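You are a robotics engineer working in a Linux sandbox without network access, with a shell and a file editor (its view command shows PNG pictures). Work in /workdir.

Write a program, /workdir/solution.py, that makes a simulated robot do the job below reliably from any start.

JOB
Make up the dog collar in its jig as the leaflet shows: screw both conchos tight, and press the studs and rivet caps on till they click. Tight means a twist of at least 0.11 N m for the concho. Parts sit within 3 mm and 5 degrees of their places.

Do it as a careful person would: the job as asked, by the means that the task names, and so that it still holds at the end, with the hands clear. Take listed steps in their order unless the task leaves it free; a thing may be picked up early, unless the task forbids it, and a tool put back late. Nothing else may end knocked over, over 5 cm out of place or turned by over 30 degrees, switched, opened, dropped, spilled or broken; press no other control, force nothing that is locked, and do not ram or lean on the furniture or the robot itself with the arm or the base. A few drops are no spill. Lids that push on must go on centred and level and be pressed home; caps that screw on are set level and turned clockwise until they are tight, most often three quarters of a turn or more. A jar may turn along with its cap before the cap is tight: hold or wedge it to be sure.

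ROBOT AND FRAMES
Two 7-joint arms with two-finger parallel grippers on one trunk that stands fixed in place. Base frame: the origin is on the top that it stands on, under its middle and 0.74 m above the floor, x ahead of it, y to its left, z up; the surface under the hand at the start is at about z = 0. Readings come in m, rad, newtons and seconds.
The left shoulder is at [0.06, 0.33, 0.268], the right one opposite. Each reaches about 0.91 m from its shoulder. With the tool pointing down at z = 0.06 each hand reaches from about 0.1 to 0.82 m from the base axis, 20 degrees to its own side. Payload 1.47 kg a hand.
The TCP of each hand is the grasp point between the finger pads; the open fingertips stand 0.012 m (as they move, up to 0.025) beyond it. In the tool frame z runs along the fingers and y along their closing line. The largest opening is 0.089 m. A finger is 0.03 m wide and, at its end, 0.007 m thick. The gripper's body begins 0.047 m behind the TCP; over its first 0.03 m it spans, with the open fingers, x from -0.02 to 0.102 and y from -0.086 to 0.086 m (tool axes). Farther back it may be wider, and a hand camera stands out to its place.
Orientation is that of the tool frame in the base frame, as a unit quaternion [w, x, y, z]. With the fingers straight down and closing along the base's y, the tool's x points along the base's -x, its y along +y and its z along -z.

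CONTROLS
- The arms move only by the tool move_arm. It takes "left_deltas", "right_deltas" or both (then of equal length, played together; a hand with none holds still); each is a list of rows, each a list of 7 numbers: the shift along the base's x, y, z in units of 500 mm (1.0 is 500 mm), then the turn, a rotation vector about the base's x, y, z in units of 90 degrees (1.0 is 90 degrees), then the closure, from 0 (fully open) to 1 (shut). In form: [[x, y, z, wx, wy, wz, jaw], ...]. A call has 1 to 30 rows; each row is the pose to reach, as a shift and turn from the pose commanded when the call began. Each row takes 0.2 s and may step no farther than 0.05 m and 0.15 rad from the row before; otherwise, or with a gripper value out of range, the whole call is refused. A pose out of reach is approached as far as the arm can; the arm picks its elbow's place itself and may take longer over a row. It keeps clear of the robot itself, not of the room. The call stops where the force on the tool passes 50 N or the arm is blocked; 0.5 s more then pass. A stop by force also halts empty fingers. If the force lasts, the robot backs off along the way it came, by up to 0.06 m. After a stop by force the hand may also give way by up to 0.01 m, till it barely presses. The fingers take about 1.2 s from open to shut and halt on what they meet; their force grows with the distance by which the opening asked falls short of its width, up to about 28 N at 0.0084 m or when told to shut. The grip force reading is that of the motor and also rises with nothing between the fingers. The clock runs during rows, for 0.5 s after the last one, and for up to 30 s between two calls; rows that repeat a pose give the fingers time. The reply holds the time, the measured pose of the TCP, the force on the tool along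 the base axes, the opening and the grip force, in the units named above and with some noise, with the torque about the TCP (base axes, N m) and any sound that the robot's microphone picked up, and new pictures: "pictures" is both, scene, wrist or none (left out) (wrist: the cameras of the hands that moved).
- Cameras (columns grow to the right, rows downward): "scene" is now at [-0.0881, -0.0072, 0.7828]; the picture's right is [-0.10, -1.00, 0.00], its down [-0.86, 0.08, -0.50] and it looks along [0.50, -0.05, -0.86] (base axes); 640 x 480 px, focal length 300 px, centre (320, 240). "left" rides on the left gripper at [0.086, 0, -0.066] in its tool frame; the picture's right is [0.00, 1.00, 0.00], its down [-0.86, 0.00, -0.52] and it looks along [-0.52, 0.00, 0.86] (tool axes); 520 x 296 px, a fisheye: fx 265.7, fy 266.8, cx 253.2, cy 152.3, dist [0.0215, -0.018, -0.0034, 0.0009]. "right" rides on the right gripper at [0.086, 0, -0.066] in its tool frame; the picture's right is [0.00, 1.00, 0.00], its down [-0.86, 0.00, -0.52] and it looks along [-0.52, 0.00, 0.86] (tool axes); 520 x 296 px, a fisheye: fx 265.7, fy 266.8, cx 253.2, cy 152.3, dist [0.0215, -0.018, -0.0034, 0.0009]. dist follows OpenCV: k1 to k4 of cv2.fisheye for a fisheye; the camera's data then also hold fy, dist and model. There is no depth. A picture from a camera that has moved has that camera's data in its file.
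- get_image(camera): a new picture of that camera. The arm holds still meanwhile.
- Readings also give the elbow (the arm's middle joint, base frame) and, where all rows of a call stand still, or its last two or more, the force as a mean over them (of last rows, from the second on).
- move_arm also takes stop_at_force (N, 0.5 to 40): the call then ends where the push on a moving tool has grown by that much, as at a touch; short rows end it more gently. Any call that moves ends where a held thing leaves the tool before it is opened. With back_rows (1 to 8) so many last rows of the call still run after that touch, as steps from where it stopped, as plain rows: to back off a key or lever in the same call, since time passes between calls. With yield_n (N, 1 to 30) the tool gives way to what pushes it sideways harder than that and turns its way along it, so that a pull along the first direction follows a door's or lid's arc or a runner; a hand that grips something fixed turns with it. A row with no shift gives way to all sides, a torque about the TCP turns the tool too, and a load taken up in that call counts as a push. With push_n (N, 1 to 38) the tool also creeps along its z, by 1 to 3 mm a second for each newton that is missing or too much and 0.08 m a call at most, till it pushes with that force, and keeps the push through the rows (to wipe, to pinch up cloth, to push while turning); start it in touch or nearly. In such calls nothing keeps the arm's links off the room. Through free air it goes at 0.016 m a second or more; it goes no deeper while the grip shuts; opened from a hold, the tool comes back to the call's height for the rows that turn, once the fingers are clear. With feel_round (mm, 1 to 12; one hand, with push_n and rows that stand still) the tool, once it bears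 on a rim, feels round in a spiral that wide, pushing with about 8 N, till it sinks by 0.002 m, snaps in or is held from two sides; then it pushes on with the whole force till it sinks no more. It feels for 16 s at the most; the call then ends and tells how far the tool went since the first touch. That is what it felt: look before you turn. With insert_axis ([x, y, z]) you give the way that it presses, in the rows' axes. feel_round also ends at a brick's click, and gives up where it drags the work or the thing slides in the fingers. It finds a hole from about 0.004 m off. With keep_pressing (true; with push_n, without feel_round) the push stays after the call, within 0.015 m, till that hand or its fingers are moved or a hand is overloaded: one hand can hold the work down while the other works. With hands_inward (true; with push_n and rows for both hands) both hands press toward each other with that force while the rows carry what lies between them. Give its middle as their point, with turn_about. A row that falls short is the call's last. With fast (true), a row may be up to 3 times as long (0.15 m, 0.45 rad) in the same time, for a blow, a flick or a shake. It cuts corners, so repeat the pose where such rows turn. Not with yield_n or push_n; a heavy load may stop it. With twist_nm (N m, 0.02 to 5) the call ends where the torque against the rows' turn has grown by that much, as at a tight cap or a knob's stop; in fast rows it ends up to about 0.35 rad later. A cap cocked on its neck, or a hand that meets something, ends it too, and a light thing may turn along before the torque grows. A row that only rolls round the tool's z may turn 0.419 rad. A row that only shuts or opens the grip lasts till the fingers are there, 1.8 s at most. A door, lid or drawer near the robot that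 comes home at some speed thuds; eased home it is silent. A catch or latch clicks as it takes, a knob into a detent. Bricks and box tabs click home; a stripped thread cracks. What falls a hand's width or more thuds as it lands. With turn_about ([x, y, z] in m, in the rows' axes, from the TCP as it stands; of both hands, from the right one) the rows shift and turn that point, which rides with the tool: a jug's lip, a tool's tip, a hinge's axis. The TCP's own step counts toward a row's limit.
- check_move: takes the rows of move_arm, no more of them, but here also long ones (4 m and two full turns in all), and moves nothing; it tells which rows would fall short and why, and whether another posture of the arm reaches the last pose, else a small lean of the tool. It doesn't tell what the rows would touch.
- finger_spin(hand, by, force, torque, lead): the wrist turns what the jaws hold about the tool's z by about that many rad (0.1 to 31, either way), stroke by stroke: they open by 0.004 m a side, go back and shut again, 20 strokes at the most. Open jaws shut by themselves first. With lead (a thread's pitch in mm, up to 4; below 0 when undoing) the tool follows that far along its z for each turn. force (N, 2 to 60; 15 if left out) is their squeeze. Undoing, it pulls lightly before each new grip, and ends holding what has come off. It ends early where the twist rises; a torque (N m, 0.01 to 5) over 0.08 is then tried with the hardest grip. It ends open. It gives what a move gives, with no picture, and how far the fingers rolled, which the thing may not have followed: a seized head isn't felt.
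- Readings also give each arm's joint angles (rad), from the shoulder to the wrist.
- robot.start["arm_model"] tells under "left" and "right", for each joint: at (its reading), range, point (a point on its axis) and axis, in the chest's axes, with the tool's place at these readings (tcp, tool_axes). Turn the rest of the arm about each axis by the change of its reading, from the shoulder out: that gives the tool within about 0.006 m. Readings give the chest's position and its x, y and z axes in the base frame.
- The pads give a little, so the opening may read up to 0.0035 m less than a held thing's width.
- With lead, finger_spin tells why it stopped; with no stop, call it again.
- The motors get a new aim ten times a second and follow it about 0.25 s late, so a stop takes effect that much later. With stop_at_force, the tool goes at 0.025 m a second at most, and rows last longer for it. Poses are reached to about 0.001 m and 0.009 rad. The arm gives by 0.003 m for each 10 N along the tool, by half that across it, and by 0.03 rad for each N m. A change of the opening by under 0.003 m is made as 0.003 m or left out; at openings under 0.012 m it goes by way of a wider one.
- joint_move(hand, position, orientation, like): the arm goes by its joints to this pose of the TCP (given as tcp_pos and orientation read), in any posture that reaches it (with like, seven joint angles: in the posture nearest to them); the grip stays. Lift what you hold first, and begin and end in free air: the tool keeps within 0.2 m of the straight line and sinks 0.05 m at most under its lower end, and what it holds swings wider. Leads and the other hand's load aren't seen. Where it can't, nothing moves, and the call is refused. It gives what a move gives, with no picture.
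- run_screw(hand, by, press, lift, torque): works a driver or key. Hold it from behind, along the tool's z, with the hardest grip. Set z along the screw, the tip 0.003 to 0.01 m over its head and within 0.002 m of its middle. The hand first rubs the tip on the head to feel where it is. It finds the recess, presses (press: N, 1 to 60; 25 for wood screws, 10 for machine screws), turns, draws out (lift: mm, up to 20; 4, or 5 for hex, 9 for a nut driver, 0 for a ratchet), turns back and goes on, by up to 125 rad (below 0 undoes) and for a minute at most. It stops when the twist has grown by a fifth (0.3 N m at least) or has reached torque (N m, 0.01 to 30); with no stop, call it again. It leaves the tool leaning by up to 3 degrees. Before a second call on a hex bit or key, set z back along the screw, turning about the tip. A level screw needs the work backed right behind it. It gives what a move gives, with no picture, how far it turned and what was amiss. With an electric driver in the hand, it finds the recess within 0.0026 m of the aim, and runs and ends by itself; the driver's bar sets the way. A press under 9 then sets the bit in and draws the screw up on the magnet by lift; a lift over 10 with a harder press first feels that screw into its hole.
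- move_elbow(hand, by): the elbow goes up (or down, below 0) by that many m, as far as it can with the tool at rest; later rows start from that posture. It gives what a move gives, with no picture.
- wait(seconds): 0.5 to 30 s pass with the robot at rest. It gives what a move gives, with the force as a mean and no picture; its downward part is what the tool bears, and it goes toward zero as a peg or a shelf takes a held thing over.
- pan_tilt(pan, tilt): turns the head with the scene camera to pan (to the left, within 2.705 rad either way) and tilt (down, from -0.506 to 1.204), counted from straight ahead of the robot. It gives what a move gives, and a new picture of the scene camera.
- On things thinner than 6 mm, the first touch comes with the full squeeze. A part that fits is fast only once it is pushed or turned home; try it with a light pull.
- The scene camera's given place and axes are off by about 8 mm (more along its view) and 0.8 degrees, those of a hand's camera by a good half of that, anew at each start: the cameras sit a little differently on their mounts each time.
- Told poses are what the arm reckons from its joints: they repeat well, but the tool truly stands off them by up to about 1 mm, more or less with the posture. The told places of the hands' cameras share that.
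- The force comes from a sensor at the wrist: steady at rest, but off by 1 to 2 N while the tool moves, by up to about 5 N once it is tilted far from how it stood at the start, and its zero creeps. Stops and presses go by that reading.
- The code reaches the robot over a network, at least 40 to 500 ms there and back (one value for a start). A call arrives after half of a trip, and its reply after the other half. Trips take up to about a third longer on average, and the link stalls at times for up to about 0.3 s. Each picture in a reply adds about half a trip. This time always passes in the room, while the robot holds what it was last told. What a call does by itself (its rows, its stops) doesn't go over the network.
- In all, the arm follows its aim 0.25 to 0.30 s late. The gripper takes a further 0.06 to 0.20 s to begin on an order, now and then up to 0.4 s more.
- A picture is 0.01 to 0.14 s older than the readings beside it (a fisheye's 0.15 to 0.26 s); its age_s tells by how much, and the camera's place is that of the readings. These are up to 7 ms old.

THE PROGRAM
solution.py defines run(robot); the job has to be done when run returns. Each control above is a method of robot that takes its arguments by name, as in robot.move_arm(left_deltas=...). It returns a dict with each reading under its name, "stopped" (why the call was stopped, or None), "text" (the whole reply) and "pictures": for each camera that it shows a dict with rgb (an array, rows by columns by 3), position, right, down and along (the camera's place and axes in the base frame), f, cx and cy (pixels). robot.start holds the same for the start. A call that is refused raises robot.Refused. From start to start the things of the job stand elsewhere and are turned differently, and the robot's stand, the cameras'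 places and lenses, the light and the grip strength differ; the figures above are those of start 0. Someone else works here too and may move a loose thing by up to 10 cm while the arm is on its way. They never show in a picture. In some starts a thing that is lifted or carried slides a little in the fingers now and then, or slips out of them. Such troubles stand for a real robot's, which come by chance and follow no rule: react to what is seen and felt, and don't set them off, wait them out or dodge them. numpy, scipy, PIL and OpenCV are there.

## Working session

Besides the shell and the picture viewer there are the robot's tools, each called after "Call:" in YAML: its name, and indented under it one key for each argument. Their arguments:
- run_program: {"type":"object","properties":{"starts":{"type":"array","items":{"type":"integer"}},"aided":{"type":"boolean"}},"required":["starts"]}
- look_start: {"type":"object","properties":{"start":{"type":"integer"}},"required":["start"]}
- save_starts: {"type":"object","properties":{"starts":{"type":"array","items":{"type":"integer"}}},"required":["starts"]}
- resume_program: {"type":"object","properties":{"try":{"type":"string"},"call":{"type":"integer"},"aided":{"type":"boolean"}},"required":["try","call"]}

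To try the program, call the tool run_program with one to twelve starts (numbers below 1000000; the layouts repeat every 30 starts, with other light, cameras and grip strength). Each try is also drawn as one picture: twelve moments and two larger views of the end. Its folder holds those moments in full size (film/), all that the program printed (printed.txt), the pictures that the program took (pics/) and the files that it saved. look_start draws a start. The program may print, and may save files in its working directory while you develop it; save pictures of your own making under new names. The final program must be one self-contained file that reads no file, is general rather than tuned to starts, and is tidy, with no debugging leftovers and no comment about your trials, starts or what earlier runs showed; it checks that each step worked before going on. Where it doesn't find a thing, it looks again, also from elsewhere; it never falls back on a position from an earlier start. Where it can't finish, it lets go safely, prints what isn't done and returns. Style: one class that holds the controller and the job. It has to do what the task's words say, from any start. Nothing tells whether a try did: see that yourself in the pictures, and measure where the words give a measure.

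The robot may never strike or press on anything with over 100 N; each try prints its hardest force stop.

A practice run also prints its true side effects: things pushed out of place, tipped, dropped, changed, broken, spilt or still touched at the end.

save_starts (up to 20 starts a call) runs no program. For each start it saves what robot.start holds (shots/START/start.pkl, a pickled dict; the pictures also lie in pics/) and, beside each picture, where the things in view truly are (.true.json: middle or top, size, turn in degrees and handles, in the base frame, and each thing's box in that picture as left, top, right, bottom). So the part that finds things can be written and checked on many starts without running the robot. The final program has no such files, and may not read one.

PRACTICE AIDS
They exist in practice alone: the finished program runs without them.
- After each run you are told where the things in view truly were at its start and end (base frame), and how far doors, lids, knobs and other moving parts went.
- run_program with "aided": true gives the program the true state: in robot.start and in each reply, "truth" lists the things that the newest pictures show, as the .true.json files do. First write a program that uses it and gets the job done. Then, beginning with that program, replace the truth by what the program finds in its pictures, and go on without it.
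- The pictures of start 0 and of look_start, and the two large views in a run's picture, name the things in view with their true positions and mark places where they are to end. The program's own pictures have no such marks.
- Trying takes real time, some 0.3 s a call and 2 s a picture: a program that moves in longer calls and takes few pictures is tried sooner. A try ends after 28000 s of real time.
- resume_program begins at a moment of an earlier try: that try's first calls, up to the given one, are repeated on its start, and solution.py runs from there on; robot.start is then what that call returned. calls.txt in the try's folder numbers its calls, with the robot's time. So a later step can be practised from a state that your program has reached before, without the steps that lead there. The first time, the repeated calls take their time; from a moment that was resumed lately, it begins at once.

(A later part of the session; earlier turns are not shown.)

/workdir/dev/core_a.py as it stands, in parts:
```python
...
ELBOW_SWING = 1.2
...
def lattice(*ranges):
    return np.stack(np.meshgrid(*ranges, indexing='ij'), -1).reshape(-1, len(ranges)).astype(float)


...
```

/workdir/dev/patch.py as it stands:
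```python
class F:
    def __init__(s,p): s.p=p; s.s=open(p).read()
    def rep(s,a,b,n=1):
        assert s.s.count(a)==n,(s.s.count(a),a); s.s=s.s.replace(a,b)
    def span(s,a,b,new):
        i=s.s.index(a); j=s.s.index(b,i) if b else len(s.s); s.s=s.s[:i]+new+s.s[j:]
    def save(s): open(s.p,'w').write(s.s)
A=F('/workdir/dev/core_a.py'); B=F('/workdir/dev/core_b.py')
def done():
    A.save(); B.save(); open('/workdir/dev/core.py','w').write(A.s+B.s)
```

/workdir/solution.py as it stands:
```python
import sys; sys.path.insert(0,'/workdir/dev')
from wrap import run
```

```bash
cd /workdir; ls dev | head -100; wc -l dev/core.py dev/v1_core.txt solution.py; diff dev/core.py dev/v1_core.txt | head -150
```

```text
__pycache__
ba0.pkl
ba0.py
build.sh
cal.pkl
cal.py
cal2.pkl
cam.py
cases.py
cfg.json
collect.py
cols.py
comp.pkl
comp.py
comp2.py
core.py
core_a.py
core_b.py
core_old.py
d1.txt
d2.txt
d87.py
data.py
dry.py
dv.py
dv2.py
exa.py
exp1.py
exp_flip.py
exp_park.py
exp_pinch.py
fitp.py
gl.py
h0.py
jm.pkl
jm.py
layouts.pkl
lg
lg.sh
ll.py
look.py
mem.py
miss.py
mont.py
motion.py
out.png
p1.py
p2.py
p3.py
p4.py
p5.py
p6.py
p_tmp.py
parts.pkl
patch.py
prep.py
py
q.py
rec.py
refs.pkl
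refs.py
refs2.py
replay.py
rj.py
rr.py
stock.py
stub.py
sum.py
t1.py
t2.py
t4.py
t_183.py
t_204.py
t_flip.py
t_jm.py
t_jm2.py
t_jm3.py
t_jm4.py
t_jm5.py
t_pics.py
t_ref.py
t_route.py
trace.py
v0.py
v1_core.txt
vision.py
wrap.py
  1712 dev/core.py
  1706 dev/v1_core.txt
     2 solution.py
  3420 total
20,21d19
< # In one move by the joints the hand strays no farther than this from the straight line.
< BOW = 175
879,880c877,878
<         stations, refused = self.stations(posture), []
<         for _ in range(5):
---
>         stations, tolls = self.stations(posture), {}
>         for _ in range(3):
882c880
<             legs = self.route(stations, refused)
---
>             legs = self.route(stations, tolls)
886c884
<                 for leg in legs:
---
>                 for ends, leg in legs.items():
891c889
<                 refused += [leg[[0, -1]], [self.joints(hand), leg[-1]]]
---
>                 tolls[ends] = np.inf
895,896c893,894
<     def route(self, stations, refused):
<         """The legs of the shortest clear way from the first station to the second, each a run of postures.
---
>     def route(self, stations, tolls):
>         """The legs of the shortest clear way from the first station to the second, by the numbers of their ends.
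898c896
<         A leg is checked when a way would use it, and pays a toll if it is tight. Where the forearm rolls over
---
>         A leg is checked when a way would use it; its toll tells how tight it is. Where the forearm rolls over
910,918c908
<         def toll(leg):
<             room, path = gap(leg), self.kinematics(self.hand, leg)[0]
<             if room < min(3, margin) or any(np.abs(leg[[0, -1]] - ends).max() < 0.2 for ends in refused):
<                 return np.inf
<             rolls, low = np.ptp(leg[:, 4]) > 0.8, path[[0, -1], 2].min() < 125
<             return 20 * (room < margin) + 12 * (low and (rolls or bow(path) > 100)) + 6 * (rolls and bow(path) > BOW)
< 
<         margin, checked = min(12.0, gap(stations[:2]) - 2), set()
<         lengths = 0.6 + np.linalg.norm(stations[:, None] - stations, axis=2)
---
>         margin = min(12.0, gap(stations[:2]) - 2)
919a910,912
>             lengths = 0.6 + np.linalg.norm(stations[:, None] - stations, axis=2)
>             for (a, b), toll in tolls.items():
>                 lengths[a, b] = lengths[b, a] = lengths[a, b] + toll
925,929c918,924
<             if checked.issuperset(legs):
<                 return list(legs.values())
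<             for a, b in set(legs) - checked:
<                 lengths[a, b] = lengths[b, a] = lengths[a, b] + toll(legs[a, b])
<                 checked |= {(a, b), (b, a)}
---
>             unchecked = [ends for ends in legs if ends not in tolls]
>             if not unchecked:
>                 return legs
>             for ends in unchecked:
>                 room, path = gap(legs[ends]), self.kinematics(self.hand, legs[ends])[0]
>                 dips = (bow(path) > 100 or np.ptp(legs[ends][:, 4]) > 0.8) and path[[0, -1], 2].min() < 125
>                 tolls[ends] = (0 if room >= margin else 20 if room >= 3 else np.inf) + 12 * dips
942,943c937
<         bearings = np.arctan2(outward[:2, 1], outward[:2, 0]) * self.arms[self.hand]['axis'][0][2]
<         tucked = lattice([0.2, 0.6, *bearings], [-0.7], [0], [2.85], [0], [1.0], ends[:, 6])
---
>         tucked = lattice([0.2, 0.6], [-0.7], [0], [2.85], [0], [1.0], ends[:, 6])
949c943
<         if bow(path) > BOW:
---
>         if bow(path) > 170:
```

```bash
cd /workdir; sed -n 780,1010p dev/core.py; cat dev/t_183.py; cat dev/t_flip.py
```

```text
            order = np.argsort(cost)[:480]
            for batch in np.array_split(order, 1 + len(order) // 80):
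                batch = batch[cost[batch] < best[0] - 0.3]
                if not len(batch):
                    break
                postures, awkward = self.postures(hand, positions[batch], axes[batch])
                total = cost[batch] + 2 * awkward + 0.3 * np.abs(np.nan_to_num(postures) - self.joints(hand)).max(1)
                if total.min() < best[0]:
                    best = total.min(), hand, batch[total.argmin()], postures[total.argmin()]
        if not np.isfinite(best[0]):
            raise RuntimeError('no hand can get there')
        return best[1:]

    # What is where

    def fixed_obstacles(self):
        """The table, the robot's own bases, the leaflet and the jig."""
        prisms = [[(0, 0, 0, 2000, 2000, 0, 0), (10, 0, 0, 0, 0, 38, 800)],
                  [(*self.shoulder(hand)[:2], 0, 0, 0, 65, 330) for hand in HANDS]]
        if self.board is not None:
            card = [(114 + 159 * share, 0, 0, 120, 222, 0, 265 * (share + 1 / 16)) for share in np.arange(16) / 16]
            jig = FIXTURES + [(x, y, 0, length, width, 0, top) for x, y, length, width, top in BLOCKS + RESTS]
            jig += [(*post.place[:2], 0, 0, 0, 2.5, post.place[2]) for post in self.posts]
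            jig += [(*post.place[:2], 0, 0, 0, PROFILES[post.kind][1][1], post.seat - 2 * PROFILES[post.kind][0][0])
                    for post in self.posts if post.covered]
            prisms += [placed_prisms(card, self.leaflet * [1, 1, 1, 1, 0, 0]), placed_prisms(jig, self.board)]
        return np.vstack(prisms)

    def obstacles(self, *left_out, bench=True):
        left_out = [id(thing) for thing in (*left_out, self.grip and self.grip.thing)]
        prisms = [self.fixed_obstacles()]
        if self.board is not None:
            prisms += [placed_prisms(SURROUNDINGS, self.board)] * bench
            prisms += [placed_prisms(flat.prisms, flat.pose) for flat in self.flats if id(flat) not in left_out]
        return np.vstack(prisms + [footprint(part) for part in self.parts + self.spools if id(part) not in left_out])

    def on_board(self, place):
        """The pose of a place on the board."""
        return np.r_[placed(place, self.board), self.board[3], 0, 0]

    # Moves

    def command(self, control, **arguments):
        self.state = getattr(self.robot, control)(**arguments)
        self.clicked |= 'snap' in self.state['text']
        if self.grip and ('left the tool' in (self.state['stopped'] or '') or self.width() < 4):
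            self.aim = self.pose()
            self.let_go()
            raise RuntimeError('the part slipped out of the fingers')
        return not self.state['stopped'] and 'out of reach' not in self.state['text']

    def move(self, position=None, axes=None, opening=None, speed=120.0, hold=0, **options):
        """Go straight to a pose; tells whether the move ran to its end."""
        start, start_axes = self.aim
        position = start if position is None else np.asarray(position, float)
        axes = start_axes if axes is None else axes
        if opening is not None:
            self.opening = float(np.clip(opening, 0, FULL_OPENING))
        shift = position - start
        turn = Rotation.from_matrix(axes @ start_axes.T).as_rotvec()
        count = int(np.clip(np.ceil(max(np.linalg.norm(shift) / (0.2 * speed), np.linalg.norm(turn) / 0.12)), 1, 24))
        rows = [[*(shift * share / 500), *(turn * share / (np.pi / 2)), 1 - self.opening / FULL_OPENING]
                for share in np.minimum(np.arange(1, count + hold + 1) / count, 1)]
        done = self.command('move_arm', **{self.hand + '_deltas': np.array(rows).tolist()}, **options)
        self.aim = (position, axes) if done else self.pose()
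        if 'push_n' in options:
            self.aim = at_height(position, (self.pose()[0] - self.give() @ self.force())[2]), axes
        elif 'as much as was asked' in self.state['text']:
            self.aim = start + unit(shift) * (unit(shift) @ (self.pose()[0] - start)), axes
        return done

    def steer(self, position, axes=None, **options):
        """Move on to a place, allowing for the error with which the last one was reached."""
        return self.move(position + np.clip(self.aim[0] - self.pose()[0], -1, 1) * [0.7, 0.7, 0], axes, **options)

    def lower(self, position, **options):
        """Go down through what should be free air, ready to stop at a touch."""
        if not self.move(position, speed=25, stop_at_force=10, **options):
            raise RuntimeError('something is in the way of the hand')

    def rise(self, height):
        position = self.aim[0]
        if position[2] < height:
            self.move(at_height(position, height))

    def take_over(self, hand):
        self.hand = hand
        self.aim, self.opening = self.pose(), self.width()

    def travel(self, hand, position, axes, like):
        """Go to a pose in free air, in a posture like the given one."""
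        if hand != self.hand:
            if self.hand:
                self.park()
            self.take_over(hand)
            self.pass_through(PARKING[hand][:-1])
        posture = self.solve(hand, position[None], axes[None], [like])[0]
        if np.isnan(posture).any():
            raise RuntimeError(f'out of the reach of the {hand} arm')
        stations, refused = self.stations(posture), []
        for _ in range(5):
            stations[0] = self.joints(hand)
            legs = self.route(stations, refused)
            if not legs:
                break
            try:
                for leg in legs:
                    self.swing(leg)
                self.aim = position, axes
                return
            except self.robot.Refused:
                refused += [leg[[0, -1]], [self.joints(hand), leg[-1]]]
        self.barred.append(posture)
        raise RuntimeError(f'no clear route for the {hand} arm')

    def route(self, stations, refused):
        """The legs of the shortest clear way from the first station to the second, each a run of postures.

        A leg is checked when a way would use it, and pays a toll if it is tight. Where the forearm rolls over
        or the hand swings wide, the arm may dip on a way of its own, so such legs are best made high up.
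        """
        prisms = self.obstacles()

        def gap(postures):
            tcp, tool, _, _ = self.kinematics(self.hand, postures)
            gaps = [hand_gap(tcp, tool, self.width(), prisms), self.forearm_gap(self.hand, postures, prisms)]
            if self.grip:
                gaps.append(clearance(tcp[:, None] + self.grip.load @ tool.swapaxes(1, 2), 3.0, prisms))
            return np.min(gaps)

        def toll(leg):
            room, path = gap(leg), self.kinematics(self.hand, leg)[0]
            if room < min(3, margin) or any(np.abs(leg[[0, -1]] - ends).max() < 0.2 for ends in refused):
                return np.inf
            rolls, low = np.ptp(leg[:, 4]) > 0.8, path[[0, -1], 2].min() < 125
            return 20 * (room < margin) + 12 * (low and (rolls or bow(path) > 100)) + 6 * (rolls and bow(path) > BOW)

        margin, checked = min(12.0, gap(stations[:2]) - 2), set()
        lengths = 0.6 + np.linalg.norm(stations[:, None] - stations, axis=2)
        while True:
            onward, stops = dijkstra(lengths, indices=1, return_predecessors=True)[1], [0]
            while onward[stops[-1]] >= 0:
                stops.append(onward[stops[-1]])
            legs = {(a, b): np.linspace(stations[a], stations[b], 8 + int(14 * np.abs(stations[b] - stations[a]).max()))
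                    for a, b in zip(stops, stops[1:])}
            if checked.issuperset(legs):
                return list(legs.values())
            for a, b in set(legs) - checked:
                lengths[a, b] = lengths[b, a] = lengths[a, b] + toll(legs[a, b])
                checked |= {(a, b), (b, a)}

    def stations(self, posture):
        """The present posture, another one, and raised or tucked postures that a route between them may pass."""
        ends = np.array([self.joints(self.hand), posture])
        seeds = np.vstack([ends, ends.mean(0)])
        places, tools, _, _ = self.kinematics(self.hand, seeds)
        outward = (places - self.shoulder(self.hand)) * [1, 1, 0]
        raised = [places + 45 * UP, np.maximum(places, [-np.inf, -np.inf, 140])]
        for height, reach, limit in ((130, 680, 900), (200, 560, 350), (300, 480, 330)):
            moved = places - outward + unit(outward) * np.clip(apart(outward, 0 * UP), 300, reach)[:, None]
            raised.append(np.clip(moved, [-np.inf, -np.inf, height], [limit, np.inf, np.inf]))
        found = self.solve(self.hand, np.vstack(raised), np.vstack([tools] * 5), np.vstack([seeds] * 5))
        bearings = np.arctan2(outward[:2, 1], outward[:2, 0]) * self.arms[self.hand]['axis'][0][2]
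        tucked = lattice([0.2, 0.6, *bearings], [-0.7], [0], [2.85], [0], [1.0], ends[:, 6])
        return np.vstack([ends, found[np.abs(found[:, 2]) < ELBOW_SWING], tucked])

    def swing(self, postures):
        """Follow a straight run of postures by the joints, in halves where the hand's path bows far out."""
        path, axes, _, _ = self.kinematics(self.hand, postures)
        if bow(path) > BOW:
            self.swing(postures[:len(postures) // 2 + 1])
            self.swing(postures[len(postures) // 2:])
            return
        x, y, z, w = Rotation.from_matrix(axes[-1]).as_quat().tolist()
        done = self.command('joint_move', hand=self.hand, position=(path[-1] / 1000).tolist(),
                            orientation=[w, x, y, z], like=postures[-1].tolist())
        self.aim = self.pose()
        if not done:
            raise RuntimeError(f'the {self.hand} arm was stopped on its way')

    def pass_through(self, stations):
        for angles in stations:
            posture = np.array([*angles, np.clip(self.joints(self.hand)[6], -2.4, 2.4)])
            position, axes, _, _ = self.kinematics(self.hand, posture[None])
            self.travel(self.hand, position[0], axes[0], posture)

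    def park(self):
        self.pass_through(PARKING[self.hand])
        self.hand = None

    # Looking

    def photograph(self, position=None, opening=None):
        self.move(position, opening=opening, hold=1, pictures='wrist')
        pictures = self.state['pictures']
        if self.hand not in pictures:
            self.command('get_image', camera=self.hand)
        return hand_view(self.state['pictures'][self.hand], self.pose()[0], self.width(), self.mounts[self.hand])

    def shoot(self, hand, position, heading):
        """A picture from a given place."""
        axes = tool_axes(heading)
        self.travel(hand, position, axes, self.choose(position[None], axes[None], {hand: 0})[2])
        return self.photograph(opening=FULL_OPENING)

    def look_at(self, point, count, views=(), height=68):
        """The given views and so many more of a point, each from a new side."""
        grid = lattice(np.arange(12) * np.pi / 6, [-35, 0, 35], [-50, 0, 50], [0])
        axes = tool_axes(grid[:, 0])
        positions = at_height(point, max(point[2], 12) + height) + (axes @ grid[:, 1:, None])[..., 0]
        sights = unit(positions + axes @ CAMERA_AXES @ CAMERA_OFFSET - point)
        prisms = self.obstacles()
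        others = prisms[[beside(point, prism) > 3 for prism in prisms]]
        hidden = np.maximum(9 - clearance(point + sights[:, None] * np.arange(15, 150, 8)[:, None], 1e-3, others), 0)
        base = np.where(hand_gap(positions, axes, FULL_OPENING, prisms) > 10, 0.4 * hidden, np.inf)
        views = list(views)
        for _ in range(count):
            alike = np.max([sights @ unit(view.origin - point) for view in views] + [np.full(len(base), 0.7)], 0)
            cost = base - 6 * np.arccos(np.minimum(alike, 1))
            hand, best, posture = self.choose(positions, axes, dict.fromkeys(HANDS, cost))
            self.travel(hand, positions[best], axes[best], posture)
            views.append(self.photograph(opening=FULL_OPENING))
        return views

    def overview(self):
        """Park both hands and find the board and the leaflet with the head's camera."""
        for hand in HANDS:
            self.take_over(hand)
            x, y, z = self.aim[0]
            self.move([min(x, 330), y, max(z, 330)], speed=200)
        for hand in HANDS:
from rr import *
from core import *
import time
np.set_printoptions(precision=2,suppress=True,linewidth=200)
for run,n,to in (('031_start183',587,588),('031_start183',578,581),('031_start183',602,605),('033_start213',686,700),('033_start213',656,659),('029_start127',386,389)):
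    R=load(run); m=state(run,n); m.__dict__.setdefault('barred',[]); m.state=R[n][2]; m.take_over('right'); m.robot=SimpleNamespace(Refused=KeyError)
    m.swing=lambda leg: print('    leg',leg[-1],m.kinematics('right',leg[-1:])[0][0],round(bow(m.kinematics('right',leg)[0])))
    q=np.array(R[to][1]['like']); p,a,_,_=m.kinematics('right',q[None]); t=time.time(); print(n,m.joints('right'),m.aim[0]); m.travel('right',p[0],a[0],q); print(time.time()-t)
from rr import *
from core import *
np.set_printoptions(precision=2,suppress=True,linewidth=200)
m=state('033_start213',686)
for q in ([-0.28,-0.4,-0.21,2.68,3.03,-0.77,0.],[1.98,0.05,0.1,2.94,2.29,-0.84,0.04],[0.9,-0.45,-0.3,2.7,2.97,-0.85,2.2]):
  q=np.array(q); p=m.kinematics('right',q[None])[0][0]; o=p-m.shoulder('right'); b=np.arctan2(o[1],o[0]); print(p,b)
  for q2,q4,q6 in ((-0.7,2.85,1.0),(-0.44,2.77,0.82),(-0.55,2.95,0.74),(-0.3,2.6,0.84),(-0.65,2.95,0.6)):
    out=[]
    for db in (-0.3,0,0.3,0.6):
        e=np.array([b+db,q2,0,q4,0,q6,q[6]]); t=m.kinematics('right',np.linspace(q,e,30))[0]; out.append(round(bow(t)))
    print('  ',q2,q4,q6,t[-1].round(),out)
```

```bash
cd /workdir; cat > dev/p_tmp.py <<'E'
from patch import *
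B.rep("""        tucked = lattice([0.2, 0.6, *bearings], [-0.7], [0], [2.85], [0], [1.0], ends[:, 6])
        return np.vstack([ends, found[np.abs(found[:, 2]) < ELBOW_SWING], tucked])
""","""        tucked = lattice([0.2, 0.6], [-0.7], [0], [2.85], [0], [1.0], ends[:, 6])
        folded = [(bearing, -0.65, 0, 2.95, 0, 0.6, roll) for bearing, roll in zip(bearings, ends[:, 6])]
        return np.vstack([ends, found[np.abs(found[:, 2]) < ELBOW_SWING], tucked, folded])
""")
done()
E
dev/py p_tmp.py; dev/py t_flip.py; dev/py t_183.py 2>&1 | tail -60
```

```text
[ 223.51 -430.67  139.32] -0.5518628346817334
   -0.7 2.85 1.0 [ 314. -318.  156.] [194, 191, 202, 227]
   -0.44 2.77 0.82 [ 358. -315.  129.] [162, 163, 188, 216]
   -0.55 2.95 0.74 [ 316. -317.   98.] [176, 181, 199, 209]
   -0.3 2.6 0.84 [ 407. -313.  146.] [146, 143, 178, 216]
   -0.65 2.95 0.6 [ 364. -315.  141.] [133, 143, 180, 201]
[ 184.62 -192.64  100.12] 0.8339888726745893
   -0.7 2.85 1.0 [ 95. -78. 156.] [201, 186, 157, 134]
   -0.44 2.77 0.82 [101. -34. 129.] [191, 163, 129, 102]
   -0.55 2.95 0.74 [ 95. -76.  98.] [167, 144, 118, 98]
   -0.3 2.6 0.84 [107.  14. 146.] [209, 179, 136, 103]
   -0.65 2.95 0.6 [101. -28. 141.] [162, 130, 96, 73]
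[ 211.51 -250.44  145.59] 0.48353051633929534
   -0.7 2.85 1.0 [ 179. -105.  156.] [197, 192, 201, 228]
   -0.44 2.77 0.82 [200. -66. 129.] [167, 165, 187, 220]
   -0.55 2.95 0.74 [ 180. -103.   98.] [180, 183, 202, 218]
   -0.3 2.6 0.84 [223. -23. 146.] [151, 146, 176, 219]
   -0.65 2.95 0.6 [203. -61. 141.] [137, 144, 179, 207]
587 [ 0.78 -0.4  -1.09  2.69  2.6  -0.72 -1.03] [ 231.9 -437.5   87.4]
    leg [-0.2  -0.26 -0.3   2.6   3.03 -0.79 -1.59] [ 231.65 -437.23  132.65] 6
    leg [-0.59 -0.65  0.    2.95  0.    0.6  -2.16] [ 312.93 -499.47  141.33] 143
    leg [-0.59 -0.45  0.    2.95 -0.    0.64 -2.16] [ 277.6  -475.77   80.  ] 2
0.3019270896911621
578 [-0.57 -0.45 -0.03  2.95 -0.02  0.64 -1.1 ] [ 279.  -476.3   80.3]
    leg [-0.59 -0.65  0.    2.95  0.    0.6  -1.1 ] [ 313.3  -498.91  141.32] 2
    leg [-0.29 -0.24 -0.33  2.57  3.03 -0.8  -1.71] [ 222.85 -460.42  133.52] 155
    leg [-0.12 -0.13 -0.51  2.62  3.03 -0.64 -1.72] [ 222.85 -460.42   88.52] 1
0.21636486053466797
602 [-0.34 -0.22 -0.11  2.75  3.01 -0.53  0.65] [ 223.9 -432.3   77.4]
    leg [-0.38 -0.38 -0.08  2.67  3.03 -0.77  0.6 ] [ 224.17 -432.26  140.  ] 2
    leg [-0.56 -0.65  0.    2.95  0.    0.6   0.65] [ 318.47 -490.95  141.33] 144
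    leg [ 1.18  0.89 -0.    1.45 -0.62  1.84  2.68] [357.63   1.47  71.98] 100
1.14713716506958
686 [ 0.01 -0.27 -0.47  2.76  2.92 -0.54  0.15] [ 224.1 -430.8   77.7]
    leg [-0.28 -0.4  -0.21  2.68  3.03 -0.77  0.  ] [ 224.63 -431.16  140.  ] 2
    leg [-0.55 -0.65  0.    2.95  0.    0.6   0.15] [ 319.5  -489.24  141.22] 144
    leg [ 0.3   0.26 -0.    2.24  0.89  1.41 -2.58] [336.35 -57.38 130.  ] 47
    leg [ 0.31  0.4   0.    2.23  0.92  1.33 -2.68] [336.35 -57.38  74.15] 1
1.0701298713684082
656 [-0.61 -0.44  0.02  2.77  0.01  0.82  2.02] [ 309.6 -496.9  130.4]
    leg [-0.28 -0.24 -0.33  2.58  3.03 -0.8   1.83] [ 223.02 -459.18  133.47] 171
    leg [-0.12 -0.13 -0.5   2.62  3.03 -0.64  1.82] [ 223.02 -459.18   88.47] 1
0.12337064743041992
Traceback (most recent call last):
  File "/workdir/dev/t_183.py", line 8, in <module>
    q=np.array(R[to][1]['like']); p,a,_,_=m.kinematics('right',q[None]); t=time.time(); print(n,m.joints('right'),m.aim[0]); m.travel('right',p[0],a[0],q); print(time.time()-t)
               ~~~~~~~~^^^^^^^^
KeyError: 'like'
```

```bash
cd /workdir; cat dev/cfg.json; cat dev/stub.py; time dev/py dry.py 0 3 7 1 2>&1 | tail -30
```

```text
{"bad":14,"time":3000}
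import sys; sys.path.insert(0,'/workdir/dev')
from wrap import run
== 3 The collar is made up.
  calls 568 pics 122 sim 974s cpu 75s rstr33/0/2.5 rpla73/0/2.5 rros36/-0/2.5 lros36/-0/2.5 rco0>0[375. -79.] rtab22/14/2.5 rst90>22 rst90>90 rst90>22 lst90>25 lst90>22 lst90>22 rst90>27 []
== 7 The collar is made up.
  calls 598 pics 130 sim 1021s cpu 77s rstr33/0/2.5 rpla73/0/2.5 rca0>0[375.  95.] lros36/0/2.5 lros36/0/2.5 rco0>0[ 375. -113.] ltab22/-14/2.5 rst90>90 rst90>22 rst90>22 rst90>27 rst0>0[ 375. -113.] rst90>22 rst90>90 rst90>22 []
== 1 The collar is made up.
  calls 526 pics 118 sim 899s cpu 63s rstr33/-0/2.5 rpla73/-0/2.5 rros36/0/2.5 lros36/0/2.5 rtab22/14/2.5 rst90>22 rst90>22 rst92>24 lst90>22 lst90>32 lst90>22 lst90>21 []
real	3m35.408s
user	3m32.337s
sys	0m1.782s
```

```bash
cd /workdir; sed -n 1,420p dev/core.py
```

```text
"""Makes up the dog collar in its jig. Lengths are in millimetres, angles in radians."""
from itertools import compress
from types import SimpleNamespace

import cv2
import numpy as np
from scipy.sparse.csgraph import dijkstra
from scipy.spatial.transform import Rotation

# The robot

HANDS = ('left', 'right')
UP = np.array([0.0, 0.0, 1.0])
FULL_OPENING = 89.0
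JOINT_COMPLIANCE = 1.2e-6
TOOL_COMPLIANCE = 0.22
TIME_ALLOWED = 6000
# The fingers are set this far over a grip, where they clear the tallest thing on the bench.
HOVER = 50 * UP
# In one move by the joints the hand strays no farther than this from the straight line.
BOW = 175
ELBOW_SWING = 1.2
# Elbow swing, forearm roll and wrist bend from which postures are sought; a wrist bent back reaches nearer the base.
ARM_SEEDS = [(0, 0, 0.7), (0, 1.3, 1.35), (0, -1.3, 1.35), (0.8, 0, 0.7), (-0.8, 0, 0.7),
             (0, 2.9, -0.7), (0, -2.9, -0.7)]
JOINT_MARGINS = (0.1, 0.1, 0.1, 0.02, 0.02, 0.1, 0.1)
# Both arms fold up to park; the right one, with no wall beside it, then turns its shoulder away from the jig.
FOLDED = (-0.88, -0.82, 0.0, 2.64, 0.0, 1.32)
PARKING = {'left': [FOLDED], 'right': [FOLDED, (-2.4, 0.2, 0.0, 1.4, 0.0, 1.54)]}
PARKED_RADIUS = {'left': 190, 'right': 150}
CAMERA_OFFSET = np.array([0.0, -39.4, -101.6])
CAMERA_AXES = np.array([[0, 1, 0], [-0.8559, 0, -0.5172], [-0.5172, 0, 0.8559]]).T

# The jig, in the frame of its board: the buckle lies toward +y.

BOARD_SIZE = (117.5, 329.5)
BOARD_TOP = 12.0
STRAP_TOP = 20.0
COLLAR = (-70.0, 12.0)
# From the buckle on: place along the strap, letter on the leaflet, height of the tip.
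POSTS = [(166, 'C', 29.0), (134, 'D', 25.3), (96, 'B', 28.0), (58, 'D', 25.3), (24, 'A', 27.5),
         (-24, 'A', 27.5), (-58, 'D', 25.3), (-96, 'B', 28.0), (-134, 'D', 25.3), (-166, 'D', 25.3)]
# By letter: what goes on the post, and the thickness of what lies under it on the strap.
FASTENERS = {'A': ('cap', 2), 'B': ('concho', 3), 'C': ('stud', 4), 'D': ('stud', 0)}
TIGHT = 0.15
# Wooden blocks and rests: x, y, half length, half width, top.
BLOCKS = [(x, y, 4, 14, 16) for x in (-93.5, -46.5) for y in (-213, 12, 217)]
RESTS = [(83, -115, 23, 5, 22), (83, 115, 23, 5, 22), (8, 58, 16, 3, 21), (8, 92, 16, 3, 21)]
# Whatever else stands on the board, in the form that clearance() takes.
FIXTURES = [(0, 0, 0, *BOARD_SIZE, 0, BOARD_TOP), (-70, 2, 0, 19, 300, 0, 16.5), (-70, 260, 0, 25, 32, 0, 23),
            (8, -100, 0, 0, 0, 7, 24), (8, -160, 0, 0, 0, 7, 24), (80.5, 262, 0, 7, 16, 0, 21)]
# Room left for the walls, and for the tools and boxes that stand farther along the bench.
SURROUNDINGS = [(670, 0, 0, 300, 1500, 0, 1500), (0, 1150, 0, 1500, 300, 0, 1500)] + [
    (0, side * (start + 300), 0, 600, 300, 0, top) for side in (-1, 1) for start, top in ((475, 45), (600, 120))]

# Rings of the turned things, bore first: height from the middle, radius, weight as a crease, weight as a spot.
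PROFILES = {
    'stud': [(-9, 3, 0, 1), (-9, 6.8, 0.7, 0), (-2.5, 6.8, 0.4, 0), (-1, 6.8, 0, 0), (9, 1.4, 0, 2)],
    'cap': [(-6, 3, 0, 1.5), (-6, 6.3, 0.7, 0), (0.5, 6.3, 0.3, 0), (2.5, 6.1, 0, 0), (4.6, 4.4, 0, 0),
            (5.9, 1.6, 0, 0)],
    'concho': [(-7, 3.2, 0, 1.5), (-7, 12.5, 0.7, 0), (1.7, 12.5, 0.7, 0), (3.8, 6.6, 1, 0), (6.6, 3, 0, 0)],
    'spool': [(-22, 18.5, 0, 0), (22, 18.5, 1, 0), (22, 7, 1, 0)]}
# Tilts in degrees at which they rest on a flat top, and at which they may lean on something.
RESTING_TILTS = {'stud': (0, 90, 119), 'cap': (0, 89), 'concho': (0, 90, 164, 180), 'spool': (0,)}
LEANING_TILTS = {'stud': (45, 150), 'cap': (45, 135, 180), 'concho': (33, 60, 130), 'spool': ()}
# Leans of the hand at which a part may be set down.
LEANS = np.radians(np.arange(-20, 69, 4))
# Holds on a flat part: its offset along the tool's x, the fingertips' depth below it, and the hand's lean.
# Level fingertips ride over a thin part on a bare top; their corners catch it.
HOLDS = np.array([(offset, sink, 0) for offset in (0, -9, 9) for sink in (2.5, 1.2)]
                 + [(-12.5, -0.3, 0.25), (12.5, -0.3, -0.25)])
# Offsets along the tool's x and y at which a hole is felt for.
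SEARCH = [(0, 0), (1.1, 0), (-1.1, 0), (0, 1.1), (0, -1.1), (2.2, 0), (-2.2, 0),
          (1.2, 1.2), (-1.2, 1.2), (-1.2, -1.2), (1.2, -1.2)]

# Colours as log ratios of red and of blue to green, with their spread.
TINTS = {'board': [(-0.35, 0.3, 0.25)], 'paper': [(0.06, -0.08, 0.1)], 'strap': [(0.43, -0.62, 0.16)],
         'plate': [(0.25, -1.1, 0.4)], 'rosette': [(0.88, -0.12, 0.3)], 'tab': [(0.27, -0.16, 0.14)],
         'cap': [(0.25, -1.05, 0.3)], 'stud': [(0.04, -0.05, 0.13)],
         'concho': [(0.04, -0.05, 0.13), (-0.85, -0.05, 0.25)]}
# Mixes of red, green and blue in which a thing outshines what lies around it.
TONES = {'bright': (1, 0, 0), 'dark': (0, -0.5, -0.5), 'red': (1, -1, 0), 'yellow': (-0.6, 1.3, -0.7)}
# Edge strengths are kept as whole multiples of one in this many, to save memory.
EDGE_UNIT = 2000


# Geometry. A pose is (x, y, z, yaw, roll, pitch); most functions take stacks of their arguments.

def rotation(vector):
    return Rotation.from_rotvec(vector).as_matrix()


def unit(vectors):
    return vectors / (np.linalg.norm(vectors, axis=-1, keepdims=True) + 1e-9)


def tilted(tilt, yaw):
    return np.stack(np.broadcast_arrays(np.sin(tilt) * np.cos(yaw), np.sin(tilt) * np.sin(yaw), np.cos(tilt)), -1)


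def at_height(point, z):
    return np.array([point[0], point[1], z], float)


def apart(one, other):
    """Distance in plan."""
    return np.linalg.norm(np.asarray(one)[..., :2] - np.asarray(other)[..., :2], axis=-1)


def lattice(*ranges):
    return np.stack(np.meshgrid(*ranges, indexing='ij'), -1).reshape(-1, len(ranges)).astype(float)


def frame(poses):
    return Rotation.from_euler('ZXY', np.asarray(poses)[..., 3:]).as_matrix()


def placed(points, poses):
    poses = np.asarray(poses, float)
    moved = np.reshape(points, (-1, 3)) @ frame(poses).swapaxes(-1, -2) + poses[..., None, :3]
    return moved.reshape(poses.shape[:-1] + np.shape(points))


def placed_prisms(prisms, pose):
    prisms = np.array(prisms, float)
    middles = placed(prisms[:, [0, 1, 6]], pose)
    return np.c_[middles[:, :2], prisms[:, 2] + pose[3], prisms[:, 3:6], middles[:, 2]]


def bow(path):
    """How far a path strays from the straight stretch between its ends."""
    chord = path[-1] - path[0]
    shares = np.clip((path - path[0]) @ chord / (chord @ chord + 1e-6), 0, 1)
    return np.linalg.norm(path - path[0] - np.outer(shares, chord), axis=1).max()


def tool_axes(heading, lean=0.0):
    """Fingers down with the camera side toward heading; a lean raises that side."""
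    return (rotation(np.multiply.outer(heading, UP)) @ np.diag([1.0, -1.0, -1.0])
            @ rotation(np.multiply.outer(lean, [0.0, 1.0, 0.0])))


def fingertip(opening):
    """How far the fingertips stand beyond the TCP."""
    return np.sqrt(55.0 ** 2 - (opening / 2 - 8.5) ** 2) - 29.6


def finger_corner(opening, lean):
    """How far the fingers of a leaning hand reach below the TCP."""
    return 15 * np.abs(np.sin(lean)) + fingertip(opening) * np.cos(lean)


def hand_shape(openings):
    """Balls (x, y, z, radius) in the tool frame that cover the hand."""
    across = np.linspace(-15, 15, 7)
    finger = np.vstack([lattice(across, [0, 3.7, 7.5], [0], [0]), lattice(across, [0, 12], [-14], [0]),
                        lattice([-10, 0, 10], [6, 20], [-42], [9]), lattice([-10, 10], [32], [-74, -94], [14])])
    body = np.vstack([lattice([-10, 10], [-40, -20, 20, 40], [-52, -72], [14]),
                      lattice([35, 55, 75, 92], [-18, 0, 18], [-57, -77], [16]),
                      lattice([0], [0], [-110, -140, -170, -200, -230], [52])])
    finger = finger + np.stack(np.broadcast_arrays(0, openings / 2, fingertip(openings), 0), -1)[..., None, :]
    return np.concatenate([finger, finger * [1, -1, 1, 1], np.broadcast_to(body, finger.shape[:-2] + body.shape)], -2)


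def beside(points, prism):
    """Distance in plan from an upright prism (x, y, yaw, half length, half width, rounding, top); inside below 0."""
    x, y, yaw, length, width, radius, _ = prism
    dx, dy = points[..., 0] - x, points[..., 1] - y
    along = np.abs(dx * np.cos(yaw) + dy * np.sin(yaw)) - length
    across = np.abs(dy * np.cos(yaw) - dx * np.sin(yaw)) - width
    return np.hypot(np.maximum(along, 0), np.maximum(across, 0)) + np.minimum(np.maximum(along, across), 0) - radius


def clearance(points, radii, prisms):
    """Least gap, up to 40, between balls (..., n, 3) and prisms.

    Heights are known better than places, so a gap under a bare point counts sixfold.
    """
    gaps = np.full(points.shape[:-1], 40.0) + radii
    scale = np.where(np.asarray(radii) > 0, 1.0, 6.0)
    low, high = points.reshape(-1, 3).min(0), points.reshape(-1, 3).max(0)
    for prism in prisms:
        if beside((low + high) / 2, prism) < apart(low, high) / 2 + 40 + np.max(radii):
            above = np.maximum(points[..., 2] - prism[6], 0) * scale
            gaps = np.minimum(gaps, np.hypot(np.maximum(beside(points, prism), 0), above))
    return (gaps - radii).min(-1)


def hand_gap(positions, axes, openings, prisms):
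    shape = hand_shape(openings).astype(np.float32)
    points = np.asarray(positions)[:, None] + shape[..., :3] @ np.asarray(axes).swapaxes(-1, -2)
    return clearance(points.astype(np.float32), shape[..., 3], np.float32(prisms))


def extent(kind, axes, toward):
    """How far a turned thing reaches from its middle in a direction."""
    height, radius, _, _ = np.array(PROFILES[kind], float).T
    cos = np.sum(axes * toward, -1)[..., None]
    return np.max(height * cos + radius * np.sqrt(np.maximum(1 - cos ** 2, 0)), -1)


def footprint(part):
    """The prism round a turned thing."""
    yaw = np.arctan2(part.axis[1], part.axis[0])
    ahead, left, behind, top = extent(part.kind, part.axis, tilted(np.pi / 2 * np.array([1, 1, 1, 0]),
                                                                   yaw + np.pi / 2 * np.arange(4)))
    rounding = min(ahead, left) * part.axis[2] ** 4
    return (*(part.centre + tilted(np.pi / 2, yaw) * (ahead - behind) / 2)[:2], yaw,
            (ahead + behind) / 2 - rounding, left - rounding, rounding, part.centre[2] + top)


def landing(kind, centres, axes, widths, leans):
    """The TCP's height at which a part, given in the tool frame, is let go at a lean, and how badly it lands.

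    Best it lands upright; on its side it is half way there.
    """
    down = tilted(leans, np.pi)
    lowest = np.sum(centres * down, -1) + extent(kind, axes, down)
    corner = finger_corner(widths, leans) + 0.7
    tilt = np.degrees(np.arccos(np.clip(-np.sum(axes * down, -1), -1, 1)))
    cost = np.minimum(0.04 * tilt + 0.5 * np.maximum(tilt - 25, 0), 12 + 0.3 * np.abs(tilt - 90))
    return np.maximum(lowest, corner), cost + 2 * np.maximum(corner - lowest, 0) + 0.5 * np.abs(leans)


def grounds(point, prisms):
    """Heights of the tops that a thing near a point may rest on."""
    prisms = prisms[prisms[:, 6] < 27]
    inside, tops = np.array([beside(np.asarray(point), prism) for prism in prisms]), prisms[:, 6]
    return np.unique(tops[(inside < 8) & (tops >= tops[inside < -14].max())])


# Outlines: short segments (n, 2, 3) that keep the thing on their left.

def polyline(corners, z, step):
    runs = [np.linspace(a, b, int(np.ceil(apart(a, b) / step)) + 1) for a, b in zip(corners, corners[1:])]
    return np.insert(np.vstack([np.stack([run[:-1], run[1:]], 1) for run in runs]), 2, z, axis=2)


def rectangle(x, y, half_x, half_y, z, step=5.0):
    return polyline(np.array([[1, 1], [-1, 1], [-1, -1], [1, -1], [1, 1]]) * [half_x, half_y] + [x, y], z, step)


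def circle(y, radius, count):
    """Round a disc, or with a negative count round a hole."""
    angles = np.linspace(0, 2 * np.pi, abs(count) + 1) * np.sign(count)
    corners = tilted(np.pi / 2, angles) * radius / np.cos(np.pi / count) + [0, y, 0]
    return np.stack([corners[:-1], corners[1:]], 1)


def drawing(tone, rim, skirt, holes=()):
    """A flat thing's edges; where its side shows, the rim appears lower by the skirt."""
    segments = np.vstack([rim, *(circle(y, 2.8, -8) for y in holes)])
    return SimpleNamespace(tone=tone, rim=rim, segments=segments, skirt=skirt * (np.arange(len(segments)) < len(rim)))


def joined(*models):
    """One drawing from pairs of a drawing and its place."""
    return SimpleNamespace(tone=models[0][0].tone, skirt=np.concatenate([model.skirt for model, _ in models]),
                           segments=np.vstack([model.segments + place for model, place in models]))


def wood():
    return drawing('bright', np.vstack([rectangle(*block, 4) for block in BLOCKS + RESTS]), 2)


def leaflet_card():
    """The lower edges of the leaflet, from the middle of its foot."""
    return drawing('bright', polyline(np.array([[170, 210], [0, 210], [0, -210], [170, -210]]), 0, 20), 0)


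def make_flat(name, post):
    """A flat part that goes over the posts, with its places on the board (of its top) and the ways to grip it.

    A grip is the heading of the hand, the width, and the place of the pads along the part.
    """
    x, y = COLLAR
    quarter, eighths = np.pi / 2, np.arange(8) * np.pi / 4
    if name == 'strap':
        flat = SimpleNamespace(
            look=drawing('bright', rectangle(0, 0, 16.5, 200, 0, 10), 1.7, [place for place, _, _ in POSTS]),
            thickness=3.5, rack=(83, 0, 25.5), seat=(x, y, STRAP_TOP), turns=(0, np.pi),
            prisms=[(0, 0, 0, 16.5, 200, 0, 0)],
            grips=lattice([quarter, -quarter], [33], [0, -25, 25, -50, 50, -80, 80]))
    elif name == 'plate':
        flat = SimpleNamespace(
            look=drawing('yellow', rectangle(0, 0, 11, 36.3, 0), 1, (-24, 24)),
            thickness=2, rack=(8, 75, 23), seat=(x, y, STRAP_TOP + 2), turns=(0, np.pi),
            prisms=[(0, 0, 0, 11, 36.3, 0, 0)],
            grips=np.vstack([lattice([0, np.pi], [72.6], [0]), lattice([quarter, -quarter], [22], [0, -24, 24])]))
    elif name == 'rosette':
        flat = SimpleNamespace(
            look=drawing('red', circle(0, 17.5, 24), 2.5, [0]),
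            thickness=3, rack=(8, -100 if post > 0 else -160, 24), seat=(x, y + post, STRAP_TOP + 3), turns=eighths,
            prisms=[(0, 0, 0, 0, 0, 18, 0)], grips=lattice(eighths, [35.5], [0]))
    else:
        flat = SimpleNamespace(
            look=drawing('dark', polyline(np.array([[-11, 10], [-11, -20], [11, -20], [11, 10]]), 0, 3), 4),
            thickness=4, rack=(80.5, 262, 25), seat=(x, y + post + 10, STRAP_TOP + 4), turns=[0],
            prisms=[(0, 0, 0, 11, 20, 0, 0), (0, 15, 0, 14, 3, 0, 26)],
            grips=np.vstack([lattice([quarter, -quarter], [22], [-14]), lattice([0, np.pi], [40], [0])]))
    flat.name, flat.pose, flat.done = name, None, False
    # The changes of pose that move its rim by a millimetre.
    half_x, half_y, _ = np.abs(flat.look.rim).max((0, 1))
    flat.sway = np.array([1, 1, 1, (name != 'rosette') / half_y, 1 / half_y, 1 / half_x])
    return flat


def contour(kind, centres, axes, eye, count):
    """Segments and weights of the outline, and of the bright spots, that turned things show to an eye."""
    height, radius, crease, spot = np.array(PROFILES[kind], float).T
    outward = unit(np.c_[np.r_[-1, -np.diff(radius), 1], np.r_[0, np.diff(height), 0]])
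    sight = unit(eye - centres)
    cos = np.sum(sight * axes, -1)[:, None]
    sin = np.sqrt(np.maximum(1 - cos ** 2, 1e-9))
    near = (sight - cos * axes) / sin
    frames = np.stack([near, np.cross(axes, near), axes], 1)
    rings = np.vstack(np.multiply.outer(radius, circle(0, 1, count)) + np.outer(height, UP)[:, None, None])
    bearings = (np.arange(count) + 0.5) * 2 * np.pi / count
    facing = np.clip(0.5 + 6 * ((cos * outward[:, 0])[..., None]
                                + (sin * outward[:, 1])[..., None] * np.cos(bearings)), 0, 1)
    below, above = facing[:, :-1], facing[:, 1:]
    shown = np.abs(below - above) + below * above * crease[:, None]
    spots = np.where(height[:, None] < 0, below, above) * spot[:, None] * np.abs(cos[..., None])
    grazing = -cos * outward[1:-1, 0] / (sin * outward[1:-1, 1] + 1e-6)
    turn = np.arccos(np.clip(grazing, -1, 1))[..., None, None, None] * np.array([1, -1])[:, None, None]
    shares = np.array([[0, 1], [1, 2], [2, 3]]) / 3
    r, h = (value[:-1, None, None, None] + np.diff(value)[:, None, None, None] * shares for value in (radius, height))
    limbs = np.stack(np.broadcast_arrays(r * np.cos(turn), r * np.sin(turn), h), -1).reshape(len(cos), -1, 2, 3)
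    local = np.concatenate([np.broadcast_to(rings, (len(cos), *rings.shape)), limbs], 1)
    steps = local[:, :, 1] - local[:, :, 0]
    lengths = np.hypot(steps[..., 1], steps[..., 0] * cos - steps[..., 2] * sin)
    weights = np.c_[shown.reshape(len(cos), -1), np.repeat(np.abs(grazing) < 1, 6, 1)] * lengths
    segments = (local.reshape(len(cos), -1, 3) @ frames + centres[:, None]).reshape(local.shape)
    marked = np.flatnonzero(np.repeat(spot, count))
    return (segments, weights), (segments[:, marked], spots.reshape(len(cos), -1)[:, marked] * lengths[:, marked])


# Pictures. Pixels are complex numbers: column + i * row.

def make_view(picture):
    left, _, right = np.linalg.svd(np.array([picture['right'], picture['down'], picture['along']]).T)
    return SimpleNamespace(
        rgb=np.ascontiguousarray(picture['rgb']), clear=np.ones(picture['rgb'].shape[:2], np.float32), cache={},
        origin=np.array(picture['position']) * 1000, axes=left @ right,
        fx=picture['f'], fy=picture.get('fy', picture['f']), cx=picture['cx'], cy=picture['cy'],
        dist=np.float32([*picture['dist'][::-1], 1]) if 'dist' in picture else None)


def hand_view(picture, tcp, opening, mount):
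    view = make_view(picture)
    view.tcp, view.tool, view.opening = tcp, view.axes @ CAMERA_AXES.T, opening
    return aim_view(view, mount)


def aim_view(view, mount):
    """Place a hand's view by the error of its camera's mount, and blank out the fingers."""
    told = view.tool @ CAMERA_AXES
    view.origin, view.axes = view.tcp + told @ (CAMERA_OFFSET + mount[:3]), told @ rotation(mount[3:])
    end, half = fingertip(view.opening), view.opening / 2
    finger = np.vstack([lattice([-16, 16], [half - 1.4, half + 9.4], [end + 1.4]),
                        lattice([-16, 16], [half - 1.4, half + 24], [end - 42])])
    view.clear[:] = 0
    view.clear[1:-1, 1:-1] = 1
    for side in (1, -1):
        blank(view, view.tcp + (finger * [1, side, 1]) @ view.tool.T)
    return view


def blank(view, points):
    """Leave out of a view what lies behind a thing with these corners."""
    pixels = project(view, points)
    cv2.fillConvexPoly(view.clear, cv2.convexHull(np.c_[pixels.real, pixels.imag].round().astype(np.int32)), 0)
    view.cache = {}


def closeup(view, point, reach):
    """The part of a view that shows what is within reach of a point."""
    pixel, half = project(view, point), int(reach * view.fx / np.linalg.norm(point - view.origin)) + 15
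    top, left = np.clip([int(pixel.imag) - half, int(pixel.real) - half], 0, np.array(view.clear.shape) - 15)
    window = np.s_[top:top + 2 * half, left:left + 2 * half]
    return SimpleNamespace(**{**vars(view), 'rgb': view.rgb[window], 'clear': view.clear[window], 'cache': {},
                              'cx': view.cx - int(left), 'cy': view.cy - int(top)})


def project(view, points):
    x, y, z = np.moveaxis(((points - view.origin) @ view.axes).astype(np.float32), -1, 0)
    radius = np.hypot(x, y) + 1e-6
    angle = np.arctan2(radius, z)
    if view.dist is None:
        bent = np.tan(np.minimum(angle, 1.5))
    else:
        bent = angle * np.polyval(view.dist, np.minimum(angle * angle, 2.5))
    return (x * bent / radius * view.fx + view.cx) + 1j * (y * bent / radius * view.fy + view.cy)


def sample(image, pixels):
    """The image at these pixels; zero outside it."""
    pixels = np.asarray(pixels, np.complex64)
    flat = np.resize(pixels, (-(-pixels.size // 1024), 1024))
    values = cv2.remap(image, flat.view(np.float32).reshape(-1, 1024, 2), None, cv2.INTER_LINEAR)
    return values.reshape(-1, *image.shape[2:])[:pixels.size].reshape(pixels.shape + image.shape[2:])


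def smooth(image, blur):
    return cv2.GaussianBlur(np.asarray(image, np.float32), (0, 0), blur)


def likeness(view, tint):
    """From 0 to 1: how close a view's colours are to a tint."""
    if tint not in view.cache:
        rgb = smooth(view.rgb, 0.7)
        ratios = np.log((rgb[..., [0, 2]] + 2) / (rgb[..., [1]] + 2))
        alike = np.max([np.exp(-np.sum((ratios - np.float32([red, blue])) ** 2, -1) / (2 * spread ** 2))
                        for red, blue, spread in TINTS[tint]], 0)
        view.cache[tint] = alike * np.clip(rgb.max(-1) / 25 - 1, 0, 1) * view.clear
    return view.cache[tint]


def glints(view):
    """From 0 to 1: small white spots. A stud on its base mirrors the bench, and only its tip shines."""
```

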